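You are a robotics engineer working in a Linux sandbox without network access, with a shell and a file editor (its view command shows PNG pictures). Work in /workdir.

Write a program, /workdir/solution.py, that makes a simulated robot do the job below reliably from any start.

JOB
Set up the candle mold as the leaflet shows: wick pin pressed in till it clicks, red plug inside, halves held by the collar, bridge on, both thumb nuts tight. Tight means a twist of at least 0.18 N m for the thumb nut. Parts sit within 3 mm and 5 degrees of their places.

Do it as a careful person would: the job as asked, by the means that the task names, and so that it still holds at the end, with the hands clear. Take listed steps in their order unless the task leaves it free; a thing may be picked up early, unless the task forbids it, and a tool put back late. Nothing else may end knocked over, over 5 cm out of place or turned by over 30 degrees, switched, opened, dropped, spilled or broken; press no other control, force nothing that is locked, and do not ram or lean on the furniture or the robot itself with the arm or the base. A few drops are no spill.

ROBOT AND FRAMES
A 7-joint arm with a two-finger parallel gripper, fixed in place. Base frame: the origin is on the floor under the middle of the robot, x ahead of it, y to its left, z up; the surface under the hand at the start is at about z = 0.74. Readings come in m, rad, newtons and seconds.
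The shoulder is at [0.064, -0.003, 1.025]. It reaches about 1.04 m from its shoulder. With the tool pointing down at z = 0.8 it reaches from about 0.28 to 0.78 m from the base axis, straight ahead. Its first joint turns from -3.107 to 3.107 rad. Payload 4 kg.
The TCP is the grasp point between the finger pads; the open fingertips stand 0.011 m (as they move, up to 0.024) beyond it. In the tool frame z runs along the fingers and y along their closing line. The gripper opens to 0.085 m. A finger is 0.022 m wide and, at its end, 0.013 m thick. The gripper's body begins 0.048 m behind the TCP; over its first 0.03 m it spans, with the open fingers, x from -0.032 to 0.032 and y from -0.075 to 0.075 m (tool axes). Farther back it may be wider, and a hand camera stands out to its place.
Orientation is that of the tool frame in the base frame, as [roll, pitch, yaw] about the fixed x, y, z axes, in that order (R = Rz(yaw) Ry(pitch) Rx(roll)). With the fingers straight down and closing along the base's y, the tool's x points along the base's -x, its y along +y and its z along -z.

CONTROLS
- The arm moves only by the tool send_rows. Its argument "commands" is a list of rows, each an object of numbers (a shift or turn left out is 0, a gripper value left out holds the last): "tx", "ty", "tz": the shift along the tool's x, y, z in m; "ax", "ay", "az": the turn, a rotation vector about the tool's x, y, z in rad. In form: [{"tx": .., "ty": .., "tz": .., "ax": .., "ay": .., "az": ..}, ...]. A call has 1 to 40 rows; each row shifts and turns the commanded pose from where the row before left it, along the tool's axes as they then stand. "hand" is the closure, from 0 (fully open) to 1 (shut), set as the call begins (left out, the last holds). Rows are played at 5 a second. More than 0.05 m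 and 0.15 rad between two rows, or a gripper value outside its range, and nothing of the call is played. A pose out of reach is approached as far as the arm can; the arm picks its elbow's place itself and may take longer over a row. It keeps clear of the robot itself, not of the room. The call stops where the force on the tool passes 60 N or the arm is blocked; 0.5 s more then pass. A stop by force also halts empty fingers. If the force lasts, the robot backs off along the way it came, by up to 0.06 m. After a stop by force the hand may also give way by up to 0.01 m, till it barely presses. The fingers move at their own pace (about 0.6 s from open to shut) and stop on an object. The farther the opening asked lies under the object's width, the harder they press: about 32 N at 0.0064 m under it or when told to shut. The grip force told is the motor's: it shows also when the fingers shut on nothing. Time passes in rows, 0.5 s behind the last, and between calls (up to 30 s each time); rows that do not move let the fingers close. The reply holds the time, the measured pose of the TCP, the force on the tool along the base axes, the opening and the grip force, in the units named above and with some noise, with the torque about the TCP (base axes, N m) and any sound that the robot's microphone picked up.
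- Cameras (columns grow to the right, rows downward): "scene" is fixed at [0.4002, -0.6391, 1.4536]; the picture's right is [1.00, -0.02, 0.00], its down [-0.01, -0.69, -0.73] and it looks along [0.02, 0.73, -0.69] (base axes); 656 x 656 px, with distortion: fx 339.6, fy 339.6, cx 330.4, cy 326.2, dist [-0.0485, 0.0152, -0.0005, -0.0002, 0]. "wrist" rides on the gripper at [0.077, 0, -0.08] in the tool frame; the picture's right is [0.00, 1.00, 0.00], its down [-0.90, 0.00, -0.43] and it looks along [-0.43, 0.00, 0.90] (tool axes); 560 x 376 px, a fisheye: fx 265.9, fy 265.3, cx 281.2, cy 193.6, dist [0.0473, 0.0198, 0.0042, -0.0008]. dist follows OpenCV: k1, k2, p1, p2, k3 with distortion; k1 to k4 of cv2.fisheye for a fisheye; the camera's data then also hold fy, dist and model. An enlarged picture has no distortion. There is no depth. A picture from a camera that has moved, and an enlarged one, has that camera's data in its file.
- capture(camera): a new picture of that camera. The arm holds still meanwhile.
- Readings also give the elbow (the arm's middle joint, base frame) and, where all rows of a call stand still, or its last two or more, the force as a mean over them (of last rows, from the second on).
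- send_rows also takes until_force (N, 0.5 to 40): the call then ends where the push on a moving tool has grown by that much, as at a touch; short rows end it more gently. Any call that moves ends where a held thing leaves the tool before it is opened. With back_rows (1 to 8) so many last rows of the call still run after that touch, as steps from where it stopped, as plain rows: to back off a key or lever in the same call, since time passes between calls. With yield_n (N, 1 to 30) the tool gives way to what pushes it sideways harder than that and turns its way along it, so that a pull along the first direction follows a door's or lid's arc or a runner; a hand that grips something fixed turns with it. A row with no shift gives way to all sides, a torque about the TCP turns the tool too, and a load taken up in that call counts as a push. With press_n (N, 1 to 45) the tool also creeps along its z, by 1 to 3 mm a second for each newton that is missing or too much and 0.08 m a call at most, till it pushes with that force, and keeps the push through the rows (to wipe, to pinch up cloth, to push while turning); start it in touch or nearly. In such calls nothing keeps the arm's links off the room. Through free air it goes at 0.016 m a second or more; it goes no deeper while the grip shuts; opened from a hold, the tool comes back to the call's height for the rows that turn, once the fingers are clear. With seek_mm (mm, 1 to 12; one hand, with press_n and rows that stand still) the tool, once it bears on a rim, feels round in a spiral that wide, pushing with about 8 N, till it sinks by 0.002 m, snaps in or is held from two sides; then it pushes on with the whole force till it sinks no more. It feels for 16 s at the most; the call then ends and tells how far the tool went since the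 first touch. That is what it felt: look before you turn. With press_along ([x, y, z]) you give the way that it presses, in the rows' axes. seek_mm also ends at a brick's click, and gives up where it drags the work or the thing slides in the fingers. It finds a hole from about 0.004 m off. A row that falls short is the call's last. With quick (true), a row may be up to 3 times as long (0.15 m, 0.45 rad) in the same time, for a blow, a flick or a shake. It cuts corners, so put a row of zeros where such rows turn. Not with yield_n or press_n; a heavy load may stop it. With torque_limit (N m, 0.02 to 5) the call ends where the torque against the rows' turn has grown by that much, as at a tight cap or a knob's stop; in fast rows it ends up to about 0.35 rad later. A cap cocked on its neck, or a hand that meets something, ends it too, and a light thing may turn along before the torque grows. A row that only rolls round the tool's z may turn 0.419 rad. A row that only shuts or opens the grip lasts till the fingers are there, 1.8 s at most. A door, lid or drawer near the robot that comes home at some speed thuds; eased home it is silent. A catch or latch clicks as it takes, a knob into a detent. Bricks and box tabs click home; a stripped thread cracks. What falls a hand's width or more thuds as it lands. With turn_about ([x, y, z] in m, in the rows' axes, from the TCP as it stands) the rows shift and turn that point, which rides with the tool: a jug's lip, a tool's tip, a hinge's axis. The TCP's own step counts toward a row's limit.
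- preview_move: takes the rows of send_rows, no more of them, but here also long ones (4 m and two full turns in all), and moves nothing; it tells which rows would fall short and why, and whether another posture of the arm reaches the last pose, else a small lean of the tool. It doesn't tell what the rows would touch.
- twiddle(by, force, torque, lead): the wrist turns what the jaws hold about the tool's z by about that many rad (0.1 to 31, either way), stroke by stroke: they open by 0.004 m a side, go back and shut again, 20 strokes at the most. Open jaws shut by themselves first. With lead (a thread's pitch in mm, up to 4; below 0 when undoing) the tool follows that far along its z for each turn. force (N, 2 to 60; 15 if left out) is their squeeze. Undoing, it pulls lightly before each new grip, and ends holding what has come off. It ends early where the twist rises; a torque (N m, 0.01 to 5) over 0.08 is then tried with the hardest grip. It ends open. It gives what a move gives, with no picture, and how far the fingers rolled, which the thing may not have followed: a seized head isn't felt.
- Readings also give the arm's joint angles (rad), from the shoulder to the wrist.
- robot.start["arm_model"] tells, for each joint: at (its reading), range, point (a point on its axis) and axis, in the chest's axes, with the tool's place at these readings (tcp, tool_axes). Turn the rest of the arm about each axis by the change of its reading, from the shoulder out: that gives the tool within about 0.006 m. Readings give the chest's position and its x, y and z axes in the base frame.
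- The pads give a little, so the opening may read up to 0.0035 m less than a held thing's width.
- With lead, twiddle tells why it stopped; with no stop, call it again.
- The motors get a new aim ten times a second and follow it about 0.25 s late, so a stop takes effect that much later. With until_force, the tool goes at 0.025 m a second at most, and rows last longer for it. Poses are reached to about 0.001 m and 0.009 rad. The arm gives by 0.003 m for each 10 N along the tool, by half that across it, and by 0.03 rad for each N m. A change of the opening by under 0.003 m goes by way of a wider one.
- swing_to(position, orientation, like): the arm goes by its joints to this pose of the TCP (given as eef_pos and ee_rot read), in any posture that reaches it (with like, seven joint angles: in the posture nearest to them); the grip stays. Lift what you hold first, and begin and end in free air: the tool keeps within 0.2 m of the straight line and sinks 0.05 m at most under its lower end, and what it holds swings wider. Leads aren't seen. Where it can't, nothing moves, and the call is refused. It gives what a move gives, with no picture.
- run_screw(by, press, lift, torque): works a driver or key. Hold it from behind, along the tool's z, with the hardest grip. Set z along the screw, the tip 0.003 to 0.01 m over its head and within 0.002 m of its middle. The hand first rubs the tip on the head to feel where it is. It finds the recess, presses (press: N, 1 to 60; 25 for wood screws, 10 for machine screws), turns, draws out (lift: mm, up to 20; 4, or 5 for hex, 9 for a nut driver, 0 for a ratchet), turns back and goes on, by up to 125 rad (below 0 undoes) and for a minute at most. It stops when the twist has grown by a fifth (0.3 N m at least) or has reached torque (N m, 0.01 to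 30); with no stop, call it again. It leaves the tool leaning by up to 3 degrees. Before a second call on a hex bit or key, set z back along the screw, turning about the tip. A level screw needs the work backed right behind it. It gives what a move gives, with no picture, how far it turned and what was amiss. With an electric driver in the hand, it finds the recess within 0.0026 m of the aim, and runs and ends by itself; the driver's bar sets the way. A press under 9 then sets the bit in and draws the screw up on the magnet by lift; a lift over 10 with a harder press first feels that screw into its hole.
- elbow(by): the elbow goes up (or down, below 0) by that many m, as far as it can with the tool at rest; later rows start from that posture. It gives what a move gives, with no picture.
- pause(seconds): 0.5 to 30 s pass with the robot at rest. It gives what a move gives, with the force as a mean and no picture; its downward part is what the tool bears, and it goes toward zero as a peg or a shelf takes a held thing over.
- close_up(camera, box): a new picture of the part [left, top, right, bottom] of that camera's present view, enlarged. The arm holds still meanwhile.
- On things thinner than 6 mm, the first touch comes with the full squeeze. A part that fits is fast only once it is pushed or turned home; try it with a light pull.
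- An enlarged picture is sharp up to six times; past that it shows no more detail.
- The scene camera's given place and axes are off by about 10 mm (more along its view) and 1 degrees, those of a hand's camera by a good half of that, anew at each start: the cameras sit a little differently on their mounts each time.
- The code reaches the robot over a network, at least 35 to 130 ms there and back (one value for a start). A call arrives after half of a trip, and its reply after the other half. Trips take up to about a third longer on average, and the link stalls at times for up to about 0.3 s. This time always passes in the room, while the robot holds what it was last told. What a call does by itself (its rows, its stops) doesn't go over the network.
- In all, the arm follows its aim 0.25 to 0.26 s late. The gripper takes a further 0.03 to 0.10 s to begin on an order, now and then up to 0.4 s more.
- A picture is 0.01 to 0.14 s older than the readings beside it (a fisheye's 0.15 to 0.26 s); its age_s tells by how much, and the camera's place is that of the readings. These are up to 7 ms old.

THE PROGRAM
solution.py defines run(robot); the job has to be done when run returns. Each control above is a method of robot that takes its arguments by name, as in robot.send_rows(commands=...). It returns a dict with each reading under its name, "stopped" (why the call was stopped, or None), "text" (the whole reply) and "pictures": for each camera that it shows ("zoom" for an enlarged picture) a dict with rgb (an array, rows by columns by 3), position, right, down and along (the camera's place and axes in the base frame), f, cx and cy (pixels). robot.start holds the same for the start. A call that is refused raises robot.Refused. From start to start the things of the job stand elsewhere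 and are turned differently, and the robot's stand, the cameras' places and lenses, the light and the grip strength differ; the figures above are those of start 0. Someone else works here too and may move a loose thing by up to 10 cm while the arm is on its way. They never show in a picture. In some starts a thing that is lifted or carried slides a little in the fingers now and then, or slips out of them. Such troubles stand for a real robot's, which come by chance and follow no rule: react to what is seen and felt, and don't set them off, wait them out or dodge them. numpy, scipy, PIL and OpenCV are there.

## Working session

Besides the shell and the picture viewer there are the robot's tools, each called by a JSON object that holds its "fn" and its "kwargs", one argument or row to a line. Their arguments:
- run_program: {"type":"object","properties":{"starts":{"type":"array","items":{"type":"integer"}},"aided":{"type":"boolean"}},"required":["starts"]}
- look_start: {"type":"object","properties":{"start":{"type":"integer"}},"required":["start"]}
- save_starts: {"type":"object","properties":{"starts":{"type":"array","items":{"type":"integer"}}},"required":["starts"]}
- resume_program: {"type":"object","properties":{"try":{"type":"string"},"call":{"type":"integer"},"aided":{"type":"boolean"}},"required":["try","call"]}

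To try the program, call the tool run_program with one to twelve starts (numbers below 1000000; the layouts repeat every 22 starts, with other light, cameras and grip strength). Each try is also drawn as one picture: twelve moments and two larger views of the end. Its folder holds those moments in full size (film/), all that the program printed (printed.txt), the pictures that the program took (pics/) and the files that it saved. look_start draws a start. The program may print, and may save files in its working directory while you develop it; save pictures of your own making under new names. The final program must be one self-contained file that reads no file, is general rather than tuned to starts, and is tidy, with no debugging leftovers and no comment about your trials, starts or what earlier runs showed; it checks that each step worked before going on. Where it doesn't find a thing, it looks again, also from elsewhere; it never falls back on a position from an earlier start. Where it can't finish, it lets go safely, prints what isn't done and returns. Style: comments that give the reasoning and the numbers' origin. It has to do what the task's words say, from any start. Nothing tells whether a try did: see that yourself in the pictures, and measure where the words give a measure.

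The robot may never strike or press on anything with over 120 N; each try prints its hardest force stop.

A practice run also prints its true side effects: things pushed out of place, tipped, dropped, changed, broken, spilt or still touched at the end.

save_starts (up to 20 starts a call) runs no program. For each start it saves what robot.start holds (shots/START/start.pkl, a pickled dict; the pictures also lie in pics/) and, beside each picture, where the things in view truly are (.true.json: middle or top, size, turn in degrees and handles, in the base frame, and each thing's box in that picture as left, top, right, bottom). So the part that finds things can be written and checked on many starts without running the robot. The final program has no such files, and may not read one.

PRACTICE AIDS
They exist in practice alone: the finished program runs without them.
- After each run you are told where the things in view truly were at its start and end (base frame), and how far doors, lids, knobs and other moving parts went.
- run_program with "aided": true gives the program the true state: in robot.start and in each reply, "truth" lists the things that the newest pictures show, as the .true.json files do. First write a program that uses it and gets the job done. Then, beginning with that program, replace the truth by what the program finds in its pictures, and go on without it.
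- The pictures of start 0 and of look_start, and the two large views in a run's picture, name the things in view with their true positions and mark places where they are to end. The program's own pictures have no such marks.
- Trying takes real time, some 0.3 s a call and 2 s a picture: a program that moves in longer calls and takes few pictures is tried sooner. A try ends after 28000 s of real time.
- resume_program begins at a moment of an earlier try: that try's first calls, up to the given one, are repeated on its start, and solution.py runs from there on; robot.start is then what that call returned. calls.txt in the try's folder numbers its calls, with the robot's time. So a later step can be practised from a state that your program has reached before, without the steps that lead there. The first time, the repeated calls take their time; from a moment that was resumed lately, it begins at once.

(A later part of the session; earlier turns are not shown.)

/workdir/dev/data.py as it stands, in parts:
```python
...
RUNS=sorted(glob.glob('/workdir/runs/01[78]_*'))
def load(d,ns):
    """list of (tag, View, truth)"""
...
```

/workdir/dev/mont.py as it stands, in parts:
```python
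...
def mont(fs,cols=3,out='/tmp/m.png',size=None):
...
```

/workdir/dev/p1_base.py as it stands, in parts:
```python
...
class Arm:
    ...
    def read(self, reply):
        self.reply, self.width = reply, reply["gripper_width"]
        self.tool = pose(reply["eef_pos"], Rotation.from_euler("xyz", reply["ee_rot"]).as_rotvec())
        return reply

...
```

```bash
cd /workdir; cat dev/p2_fit.py; cat dev/c1.py; cat dev/devlog.py; cat dev/data.py; cat dev/t4.py; cat dev/mont.py; cat dev/last.sh
```

```text
# ---------------------------------------------------------------- outlines and their fit
# An outline is an array with a row for each point: place, direction (the inside lies to its
# left, seen from above) and the RGB weights that are higher inside than outside.

BLUE, RED, YELLOW, WHITE = (-1, 0, 1), (1, -1, 0), (0, 1, -1), (-0.4, 0, 1)
DARK, ANY = (-0.7, -0.3, 0), (0, 0, 0)


def arc(radius, z, colour, at=(0, 0), span=np.pi, count=40):
    """A level arc that reaches `span` to either side of +x; a radius below 0 makes it a hole."""
    a = span * ((np.arange(count) + 0.5) * 2 / count - 1)
    out = np.c_[np.cos(a), np.sin(a), 0 * a]
    return np.c_[np.r_[at, z] + abs(radius) * out, np.sign(radius) * np.cross(Z, out),
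                 np.tile(colour, (count, 1))]


def line(a, b, colour, count):
    t = (np.arange(count)[:, None] + 0.5) / count
    along = np.subtract(b, a)
    return np.c_[a + t * along, np.tile([*along / norm(along), *colour], (count, 1))]


def box(x0, x1, y0, y1, z, colour, spacing):
    corners = np.array([(x0, y0, z), (x1, y0, z), (x1, y1, z), (x0, y1, z), (x0, y0, z)])
    return np.vstack([line(a, b, colour, int(norm(b - a) / spacing) + 2)
                      for a, b in zip(corners, corners[1:])])


def far(edges, eye, side=1):
    """The edges whose wall faces away from the eye: they stand against the background."""
    wall = np.cross(edges[:, 3:6], Z)
    return edges[side * ((eye - edges[:, :3]) * wall).sum(1) < 0]


def match(view, seen, edges, reach):
    """For an outline at pose `seen` in the camera's frame: the strongest edge across each point.

    Gives the points that have one, its pixel, its normal scaled to metres per pixel, and how
    many points lie in the picture at all.
    """
    points = apply(seen, edges[:, :3])
    pixel = view.project(points)
    inside = ((pixel > 2) & (pixel < np.array(view.rgb.shape[1::-1]) - 3)).all(1)
    if not inside.any():
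        return np.zeros((0, 3)), np.zeros((0, 2)), np.zeros((0, 2)), 0
    edges, points, pixel = edges[inside], points[inside], pixel[inside]
    along = view.project(apply(seen, edges[:, :3] + 1e-4 * edges[:, 3:6])) - pixel
    normal = np.c_[-along[:, 1], along[:, 0]] / norm(along, axis=1, keepdims=True)
    scale = points[:, 2:] / view.focal[0]
    limit = max(2.5, reach / np.median(scale))
    steps = np.arange(-limit - 1.5, limit + 1.6, 0.5)
    probe = (pixel[:, None] + steps[:, None] * normal[:, None]).astype(np.float32)
    profile = cv2.remap(view.rgb, probe, None, cv2.INTER_CUBIC, borderMode=cv2.BORDER_REPLICATE)
    change = profile[:, :-4] - profile[:, 4:]
    weights = edges[:, None, 6:]
    strength = np.where(weights.any(2), (change * weights).sum(2), norm(change, axis=2) / 2)
    best, each = strength[:, 1:-1].argmax(1) + 1, np.arange(len(edges))
    before, peak, after = (strength[each, best + k] for k in (-1, 0, 1))
    offset = steps[best + 2] + 0.25 * (before - after) / np.minimum(before - 2 * peak + after, -1e-6)
    good = (peak > 5) & (peak >= before) & (peak >= after)    # the grain is 2 to 3 grey levels
    found = pixel + offset[:, None] * normal
    return edges[good, :3], found[good], (normal * scale)[good], len(edges)


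def fit(views, outline, model, spread, reaches):
    """Fits parameters, of the given prior spread about 0, so that an outline meets the pictures.

    model(parameters, view) is the outline's pose in that camera's frame. Each round looks for
    edges within the next of the `reaches`. Gives the parameters and the share of the outline
    that ends within 0.3 mm of an edge.
    """
    free, values = np.flatnonzero(spread), np.zeros(len(spread))
    for reach in reaches:
        poses = [model(values, view) for view in views]
        matches = [match(view, seen, outline(inv(seen)[:3, 3]), reach)
                   for view, seen in zip(views, poses)]

        def gaps(guess):
            values[free] = guess * np.take(spread, free)
            return np.concatenate([
                ((view.project(apply(model(values, view), points)) - found) * normal).sum(1)
                for view, (points, found, normal, _) in zip(views, matches)])

        def cost(guess):
            # Cauchy's loss lets stray edges go; neighbours err alike, so 4 points count as one.
            gap = gaps(guess) / (reach / 5)
            return np.r_[guess, np.sign(gap) * np.sqrt(np.log1p(gap**2)) * reach / 5 / 0.0002]

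        best = least_squares(cost, values[free] / np.take(spread, free), max_nfev=12).x
        share = (abs(gaps(best)) < 0.0003).sum() / max(sum(m[3] for m in matches), 1)
    return values, share
def run(robot):
    arm=Arm(robot); lens=View(robot.start['pictures']['wrist'],arm.tool); truth={}
    def wide(tag):
        r=robot.capture(camera='wrist'); robot.note(tag); truth.update({(t['name'],tuple(t['centre'])):t for t in r['truth']})
    def zoom(P,size,tag):
        c=apply(inv(arm.tool@MOUNT),P); uv=lens.project(c); h=np.clip(266*size/norm(c)/2,47,187)
        uv=np.clip(uv,h,np.array([560,376])-h); robot.close_up(camera='wrist',box=[int(b) for b in (*(uv-h),*(uv+h))]); robot.note(tag)
    def travel(T,**kw):
        if not reachable(T): print('unreachable',T[:3,3],posture(T))
        hi=lambda A: placed(A,np.array([*A[:2,3],max(A[2,3],0.905)]))
        s=arm.go(drawn_in(hi(arm.tool)),*arm.sweep(hi(arm.tool),hi(T)),T,still=2,**kw)
        print(s,np.round((arm.tool-T)[:3,3]*1e3,1),np.round(posture(T),2),np.round(arm.reply['joint angles'],2))
    def above(az,r,h,tilt=0.35):
        T=hand(az,tilt); return placed(T,np.array([SHOULDER[0]+r*np.cos(az),r*np.sin(az),0.74+h])-(T@MOUNT)[:3,3])
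    travel(above(0.25,0.5,0.42),hand=0.0); wide('first')
    F=np.array([t['centre'] for t in truth.values() if t['name']=='mold foot'][0]); F[2]=0.78; az=azimuth(F)
    for rel,tilt in ((-2.2,-0.35),(-1.2,0),(0,0.45),(1.2,0),(2.2,-0.35)):
        travel(looking_at(F,0.23,az+rel,tilt)); zoom(F,0.22,'calib')
    for r,offs in ((0.68,(0.22,0,-0.22)),(0.46,(-0.2,0,0.2))):
        for o in offs:
            travel(above(az+o/0.6,r,0.33)); wide('survey')
    L=sorted(truth.values(),key=lambda t:-azimuth(t['centre']))
    for t in L:
        P=np.array(t['centre']); a=azimuth(P); n=t['name']
        if n=='wick pin':
            for rel in (1.6,2.5):
                travel(drawn_in(looking_at(P+0.01*Z,0.2,a+rel,-0.55 if rel>2 else -0.3))); zoom(P+0.01*Z,0.14,n)
        elif n in('mold plug','mold half','mold collar','wick bridge','thumb nut'):
            P[2]=t['foot_top_z'][1]
            for tilt in (0,0.2,0.4,0.6):
                T=placed(hand(a+(0 if tilt else 0.8),tilt),np.array([*P[:2],0.90]))
                if reachable(T): break
            travel(drawn_in(T)); zoom(P,0.19 if 'bridge' in n else 0.10,n)


# ---- dev only
import pickle as _pk, time as _tm, traceback as _tb
np.set_printoptions(precision=4, suppress=True, linewidth=200)
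class _Proxy:
    def __init__(s, robot):
        s._r=robot; s.start=robot.start; s.Refused=robot.Refused; s.log=[]; s._add('start',{},robot.start)
    def _add(s,name,kw,r):
        r=dict(r); r['pictures']={k:{**v,'rgb':cv2.imencode('.png',v['rgb'])[1]} for k,v in (r.get('pictures') or {}).items()}
        s.log.append((name,kw,r))
    def __getattr__(s,name):
        f=getattr(s._r,name)
        def call(**kw):
            r=f(**kw); s._add(name,kw,r)
            if 'out of reach' in r['text'] or 'heard' in r['text']: print('  [%d t=%s]'%(len(s.log)-1,r.get('t')),[l[:150] for l in r['text'].split('\n') if 'reach' in l or 'heard' in l])
            return r
        return call
    def note(s,*a): s.log.append(('note',a,{}))
_run=run
def run(robot):
    p=_Proxy(robot)
    try: _run(p)
    finally: _pk.dump(p.log,open('log.pkl','wb'))
import pickle,glob,cv2,numpy as np
from scipy.spatial.transform import Rotation
from mont import mont
np.set_printoptions(precision=4,suppress=True,linewidth=220)
RUNS=sorted(glob.glob('/workdir/runs/01[78]_*'))
def load(d,ns):
    """list of (tag, View, truth)"""
    L=pickle.load(open(d+'/log.pkl','rb')); out=[]; truth={}
    for i,(n,k,r) in enumerate(L):
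        if 'eef_pos' in r: T=ns['pose'](r['eef_pos'],Rotation.from_euler('xyz',r['ee_rot']).as_rotvec())
        for t in r.get('truth',[]) or []:
            if not any(u['name']==t['name'] and np.linalg.norm(np.subtract(u['centre'],t['centre']))<0.004 for u in truth.values()): truth[len(truth)]=t
        if n in('capture','close_up'):
            p=dict(list(r['pictures'].values())[0]); p['rgb']=cv2.imdecode(p['rgb'],1)
            v=ns['View'](p,T); v.raw=p['rgb']; v.call=i; v.tag=L[i+1][1][0] if i+1<len(L) and L[i+1][0]=='note' else None
            out.append(v)
    return out,list(truth.values())
from data import *
import sys,time
exec(open('p1_base.py').read()); exec(open('p2_fit.py').read())
def plate(eye): return far(box(-.05,.05,-.075,.075,0,BLUE,0.004),eye)
def foot(eye):
    return np.vstack([plate(eye),box(-.0032,.0032,-.0032,.0032,0,DARK,0.002),*[arc(r,z,ANY,(0,y),count=14) for y in(-.052,.052) for r,z in((0.00197,.1025),(0.0056,0.080))]])
res={}
for d in RUNS:
  V,T=load(d,globals()); C=[v for v in V if v.tag=='calib']; F=np.array([t['centre'] for t in T if t['name']=='mold foot'][0]); F[2]=0.756
  for mode in ('eef','cam'):
    off=np.median([(v.reported-v.tool@MOUNT)[:3,3] for v in V],0)
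    def cam(x,v):
        A=v.tool@MOUNT if mode=='eef' else pose(-off)@v.reported
        return placed(pose(turn=x[10:13])@A,A[:3,3])@pose(x[4:7],x[7:10])
    t0=time.time(); x0=np.zeros(13); F0=F+[0.008,-0.008,0]
    m=lambda x,v: inv(cam(x+x0,v))@pose(F0+(x+x0)[:3],(x+x0)[3]*Z)
    x,s=fit(C,plate,m,[.02,.02,.003,.1]+[.008]*3+[.012]*3+[0]*3,[.025,.012,.005,.002]); x0=x0+x
    x,s=fit(C,foot,m,[.02,.02,.003,.1]+[.008]*3+[.012]*3+[.002]*3,[.002,.0012,.0008,.0006]); x=x0+x
    print(d[14:],mode,'%.2f'%s,((F0+x[:3]-F)*1e3).round(1),(x[3:]*1e3).round(1),(off*1e3).round(1),'%.1fs'%(time.time()-t0))
    res[d,mode]=(x,off,F0)
pickle.dump(res,open('calib.pkl','wb'))
import sys,glob
from PIL import Image, ImageDraw
def mont(fs,cols=3,out='/tmp/m.png',size=None):
    ims=[Image.open(f).convert('RGB') if isinstance(f,str) else Image.fromarray(f) for f in fs]
    if size: 
        for i in ims: i.thumbnail((size,size),Image.LANCZOS)
    W=max(i.width for i in ims);H=max(i.height for i in ims)
    cols=min(cols,len(ims))
    im=Image.new('RGB',(W*cols,H*((len(ims)+cols-1)//cols)))
    for k,i in enumerate(ims):
        im.paste(i,(W*(k%cols),H*(k//cols)))
        if isinstance(fs[k],str): ImageDraw.Draw(im).text((W*(k%cols)+3,H*(k//cols)+3),fs[k].split('/')[-1],fill=(255,0,255))
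    im.save(out)
if __name__=='__main__':
    a=sys.argv[1:]; cols=int(a[0]); size=int(a[1]) or None
    mont(a[2:],cols,size=size)
#!/bin/bash
# usage: last.sh cols size  -> montage of the last run's zooms
cd /workdir; d=$(ls -d runs/* | tail -1); echo $d; date; tail -1 $d/calls.txt; cd $d/pics; python3 /workdir/dev/mont.py $1 $2 $(ls *zoom.png)
```

```bash
cd /workdir/dev; cat > v1.py <<'E'
from data import *
exec(open('p1_base.py').read()); exec(open('p2_fit.py').read())
import sys
d=[r for r in RUNS if r.endswith(sys.argv[1])][0]
V,T=load(d,globals())
for t in T: print({k:(np.round(v,3).tolist() if k!='name' and not isinstance(v,(str,dict)) else v) for k,v in t.items() if k in('name','centre','yaw','size','turn')})
mont([v.raw for v in V if v.tag in('first','survey')],3)
E
python3 v1.py start4; cat x1.py | head -150
```

```text
{'name': 'mold plug', 'centre': [0.625, 0.286, 0.749], 'size': [0.037, 0.037, 0.018], 'yaw': 128.0}
{'name': 'mold half', 'centre': [0.861, 0.322, 0.78], 'size': [0.023, 0.062, 0.08], 'yaw': -104.0}
{'name': 'mold half', 'centre': [0.636, 0.146, 0.78], 'size': [0.023, 0.062, 0.08], 'yaw': 152.0}
{'name': 'mold collar', 'centre': [0.562, 0.003, 0.749], 'size': [0.058, 0.058, 0.018], 'yaw': -15.0}
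{'name': 'wick bridge', 'centre': [0.763, -0.125, 0.746], 'size': [0.132, 0.02, 0.012], 'yaw': -1.0}
{'name': 'wick pin', 'centre': [0.809, 0.356, 0.804], 'size': [0.005, 0.005, 0.115], 'yaw': 180.0}
{'name': 'thumb nut', 'centre': [0.6, -0.083, 0.748], 'size': [0.028, 0.028, 0.016], 'yaw': 32.0}
{'name': 'thumb nut', 'centre': [0.601, -0.173, 0.748], 'size': [0.028, 0.028, 0.016], 'yaw': -80.0}
{'name': 'mold foot', 'centre': [0.74, 0.12, 0.799], 'size': [0.15, 0.1, 0.118], 'yaw': -90.0}
{'name': 'leaflet', 'centre': [1.008, 0.118, 0.873], 'size': [0.42, 0.193, 0.265], 'yaw': -91.0}
{'name': 'clay bowl bead', 'centre': [0.77, -0.285, 0.751], 'size': [0.048, 0.048, 0.021], 'yaw': -70.0}
{'name': 'clay wheel bead', 'centre': [0.68, -0.285, 0.748], 'size': [0.044, 0.044, 0.016], 'yaw': -70.0}
{'name': 'clay ball bead', 'centre': [0.68, -0.37, 0.755], 'size': [0.04, 0.04, 0.03], 'yaw': -70.0}
{'name': 'clay bird', 'centre': [0.835, -0.33, 0.763], 'size': [0.06, 0.027, 0.046], 'yaw': -90.0}
{'name': 'clay barrel bead', 'centre': [0.76, -0.37, 0.749], 'size': [0.028, 0.028, 0.018], 'yaw': -70.0}
{'name': 'totem foot', 'centre': [0.73, -0.5, 0.761], 'size': [0.136, 0.136, 0.043], 'yaw': -90.0}
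import numpy as np, pickle, os, time
from scipy.spatial.transform import Rotation as Ro
np.set_printoptions(precision=4,suppress=True,linewidth=200)
def pose_R(yaw,tilt=0.0):
    R=np.array([[np.cos(yaw),np.sin(yaw),0],[np.sin(yaw),-np.cos(yaw),0],[0,0,-1.]])
    return R@Ro.from_rotvec([0,tilt,0]).as_matrix()
STD=('t','eef_pos','ee_rot','ft_force','moment','gripper_width','grip_force','joint angles','elbow','chest position','chest axes')
class Arm:
    def __init__(s,robot):
        s.robot=robot; s.log=[]; s.take(robot.start)
        if 'eef_pos' not in robot.start: s.take(robot.pause(seconds=0.5))
    def take(s,r):
        s.r=r
        if 'eef_pos' in r:
            s.p=np.array(r['eef_pos']); s.R=Ro.from_euler('xyz',r['ee_rot']).as_matrix()
        s.log.append({k:v for k,v in r.items()})
        return r
    def show(s,tag=''):
        r=s.r
        print(tag,r['t'],s.p,r['ft_force'],r['moment'],r['gripper_width'],r['grip_force'],[l[:200] for l in r['text'].replace('the force on the tool changed by as much as was asked; the commanded pose now lies on the row\'s line, as far along as the tool got','touch').split('\n') if l.split(':')[0] not in STD and 'joints allow' not in l])
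    def rows(s,way,step=0.04,turn=0.14):
        p,R=s.p,s.R; out=[]
        for p1,R1 in way:
            p1=np.array(p1,float)
            w=Ro.from_matrix(R.T@R1).as_rotvec()
            n=max(1,int(np.ceil(max(np.linalg.norm(p1-p)/step,np.linalg.norm(w)/turn))))
            d=(p1-p)/n
            for i in range(n):
                t=R.T@d
                out.append(dict(zip(('tx','ty','tz','ax','ay','az'),map(float,[*t,*(w/n)]))))
                R=R@Ro.from_rotvec(w/n).as_matrix()
            p,R=p1,R1
        return out,p,R
    def go(s,*way,step=0.04,turn=0.14,still=0,tag=None,**kw):
        rows,p,R=s.rows(way,step,turn)
        rows+=[{'tx':0.0}]*still
        for i in range(0,len(rows),40):
            r=s.take(s.robot.send_rows(commands=rows[i:i+40],**kw))
            if r['stopped']: break
        s.err=(s.p-p,Ro.from_matrix(s.R@R.T).as_rotvec())
        if tag: s.show(tag)
        elif r['stopped'] or 'reach' in r['text']: s.show('!!')
        return r
    def fine(s,p,R,n=3,verbose=False):
        for i in range(n):
            s.go((p,R),still=1)
            if verbose: print('   fine',s.err[0]*1000,s.err[1]*1000)
            if np.abs(s.err[0]).max()<0.00015 and np.abs(s.err[1]).max()<0.002: break
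    def grip(s,w,tag='grip'):
        s.take(s.robot.send_rows(commands=[{'tx':0.0}]*3,hand=float(np.clip(1-w/0.085,0,1)))); s.show(tag)
    def zoom(s,box,cam='wrist'):
        return s.take(s.robot.close_up(camera=cam,box=[int(b) for b in box]))
    def cap(s,cam='wrist'):
        return s.take(s.robot.capture(camera=cam))
    def scene_zoom(s,P,half=40):
        c=SCENE; d=np.array(P)-c['position']
        u=c['cx']+c['f']*(d@c['right'])/(d@c['along']); v=c['cy']+c['f']*(d@c['down'])/(d@c['along'])
        u=np.clip(u,half,656-half);v=np.clip(v,half,656-half)
        return s.zoom([u-half,v-half,u+half,v+half],'scene')
    def save(s): pickle.dump(s.log,open('log.pkl','wb'))
SCENE=pickle.load(open('/workdir/shots/2/start.pkl','rb'))['pictures']['scene']
MOUNT_P=np.array([0.077,0,-0.0794]); MOUNT_R=Ro.from_euler('xyz',[-0.445,0,np.pi/2]).as_matrix()
MOUNT_P=MOUNT_P+MOUNT_R@[0.0024,-0.0072,-0.0017]
def fish(P,p,R):
    c=(R@MOUNT_R).T@(np.array(P)-p-R@MOUNT_P)
    th=np.arctan2(np.hypot(c[0],c[1]),c[2]); k=[0.0473,0.0198,0.0042,-0.0008]
    d=th*(1+k[0]*th**2+k[1]*th**4+k[2]*th**6+k[3]*th**8); r=np.hypot(c[0],c[1])+1e-12
    return np.array([281.2+265.9*d*c[0]/r,193.6+265.3*d*c[1]/r]),np.linalg.norm(c)
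def view_pose(P,dist,yaw,tilt=0.0,up=0.1):
    R=pose_R(yaw,tilt); ray=R@MOUNT_R@np.array([0,-np.sin(up),np.cos(up)])
    return np.array(P)-dist*ray-R@MOUNT_P,R
def shoot(a,P,size):
    uv,d=fish(P,a.p,a.R); h=min(187,max(47,265.9*size/d/2))
    u=np.clip(uv[0],h,560-h); v=np.clip(uv[1],h,376-h)
    return a.zoom([u-h,v-h,u+h,v+h])
def ext(w): return -0.033+np.sqrt(0.0575**2-(w/2-0.0057)**2)
Z=np.array([0,0,1.])

def put(a,ptT,target,R,n=3):
    a.go((target-R@ptT,R),still=1)
    for i in range(n):
        e=a.p+a.R@ptT-target
        if np.hypot(*e[:2])<0.00055: break
        a.go((a.p-e*0.8,a.R),still=1)
    print('   put',((a.p+a.R@ptT-target)*1e3).round(1))
def down(a,ptT,z,F,force=4,tag='down',step=0.003):
    d=(a.p+a.R@ptT)[2]-z
    a.go((a.p-d*Z,a.R),step=step,until_force=force,tag=tag); print('   at',((a.p+a.R@ptT-F)*1e3).round(1))
```

View /tmp/m.png

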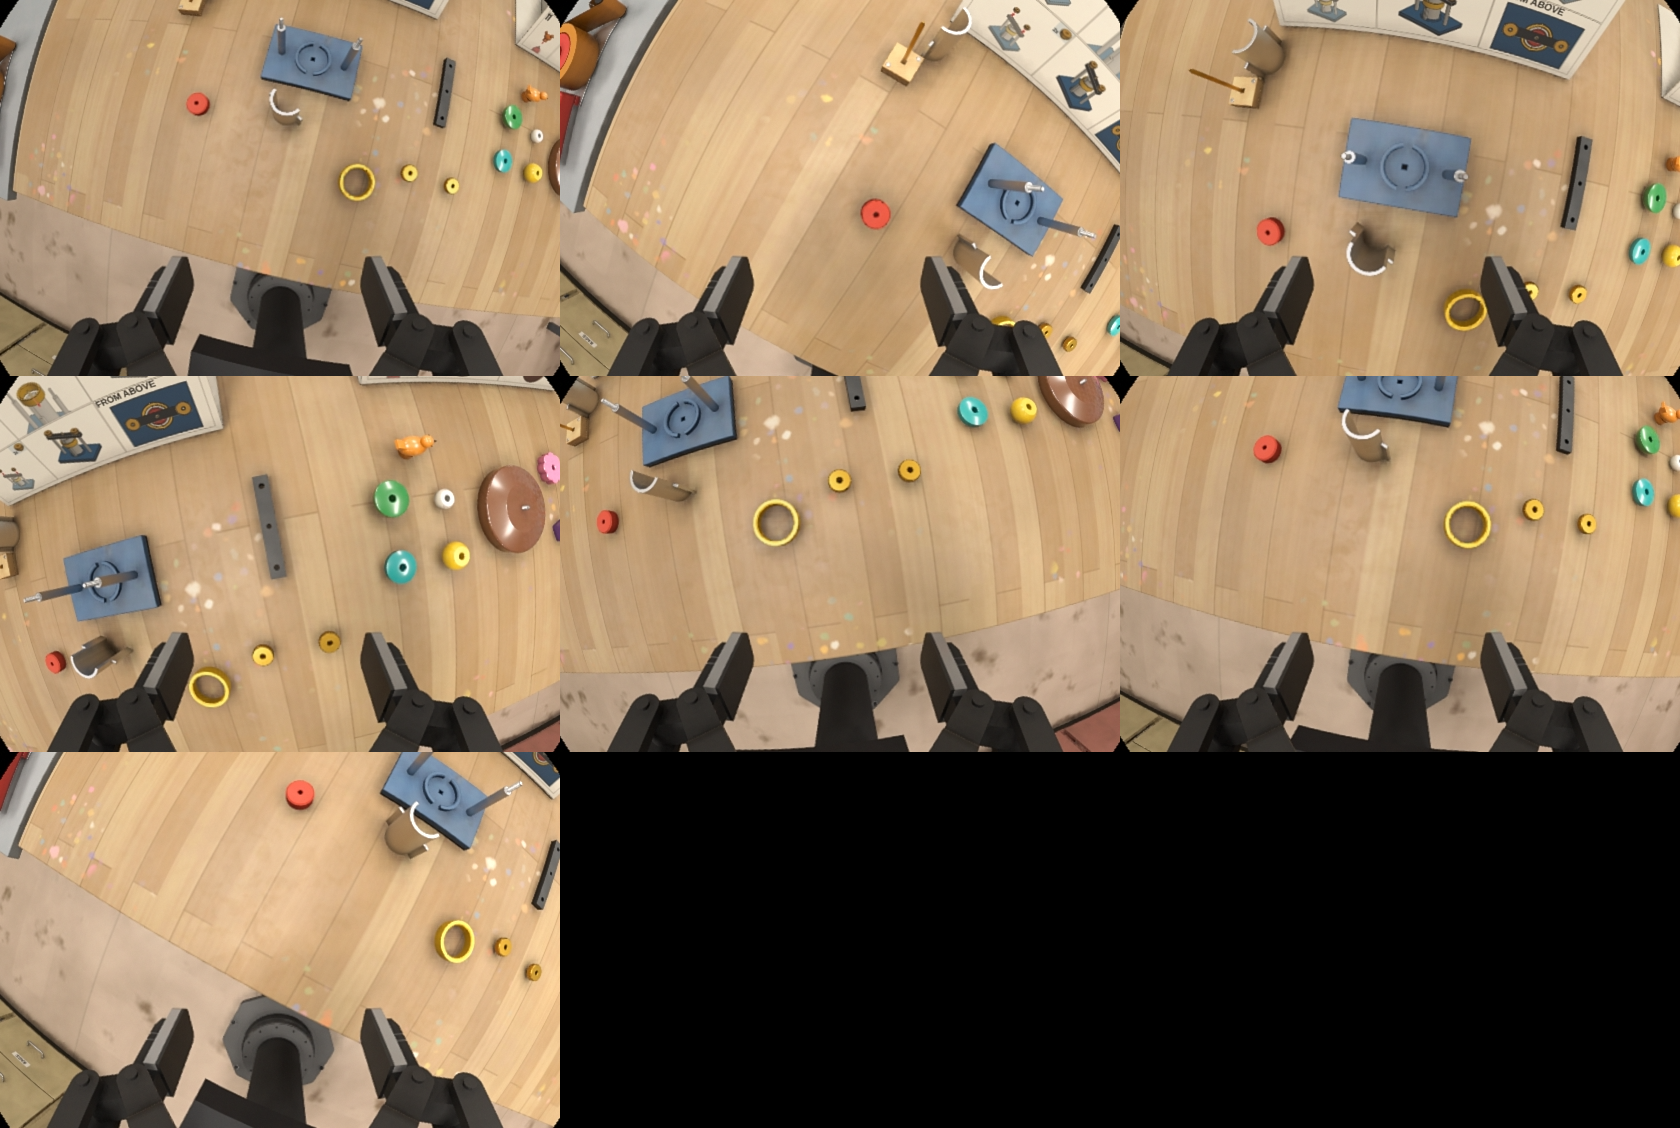

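```bash
cd /workdir/dev; cat > v2.py <<'E'
from data import *
exec(open('p1_base.py').read()); exec(open('p2_fit.py').read())
import sys
ims=[]
for d in RUNS[:int(sys.argv[2])]:
  V,T=load(d,globals())
  ims+=[v.raw for v in V if v.tag==sys.argv[1]]
mont(ims,6,size=300)
E
python3 v2.py 'wick pin' 12; cp /tmp/m.png /tmp/m1.png; python3 v2.py 'mold half' 12
```

```text
(no output)
```

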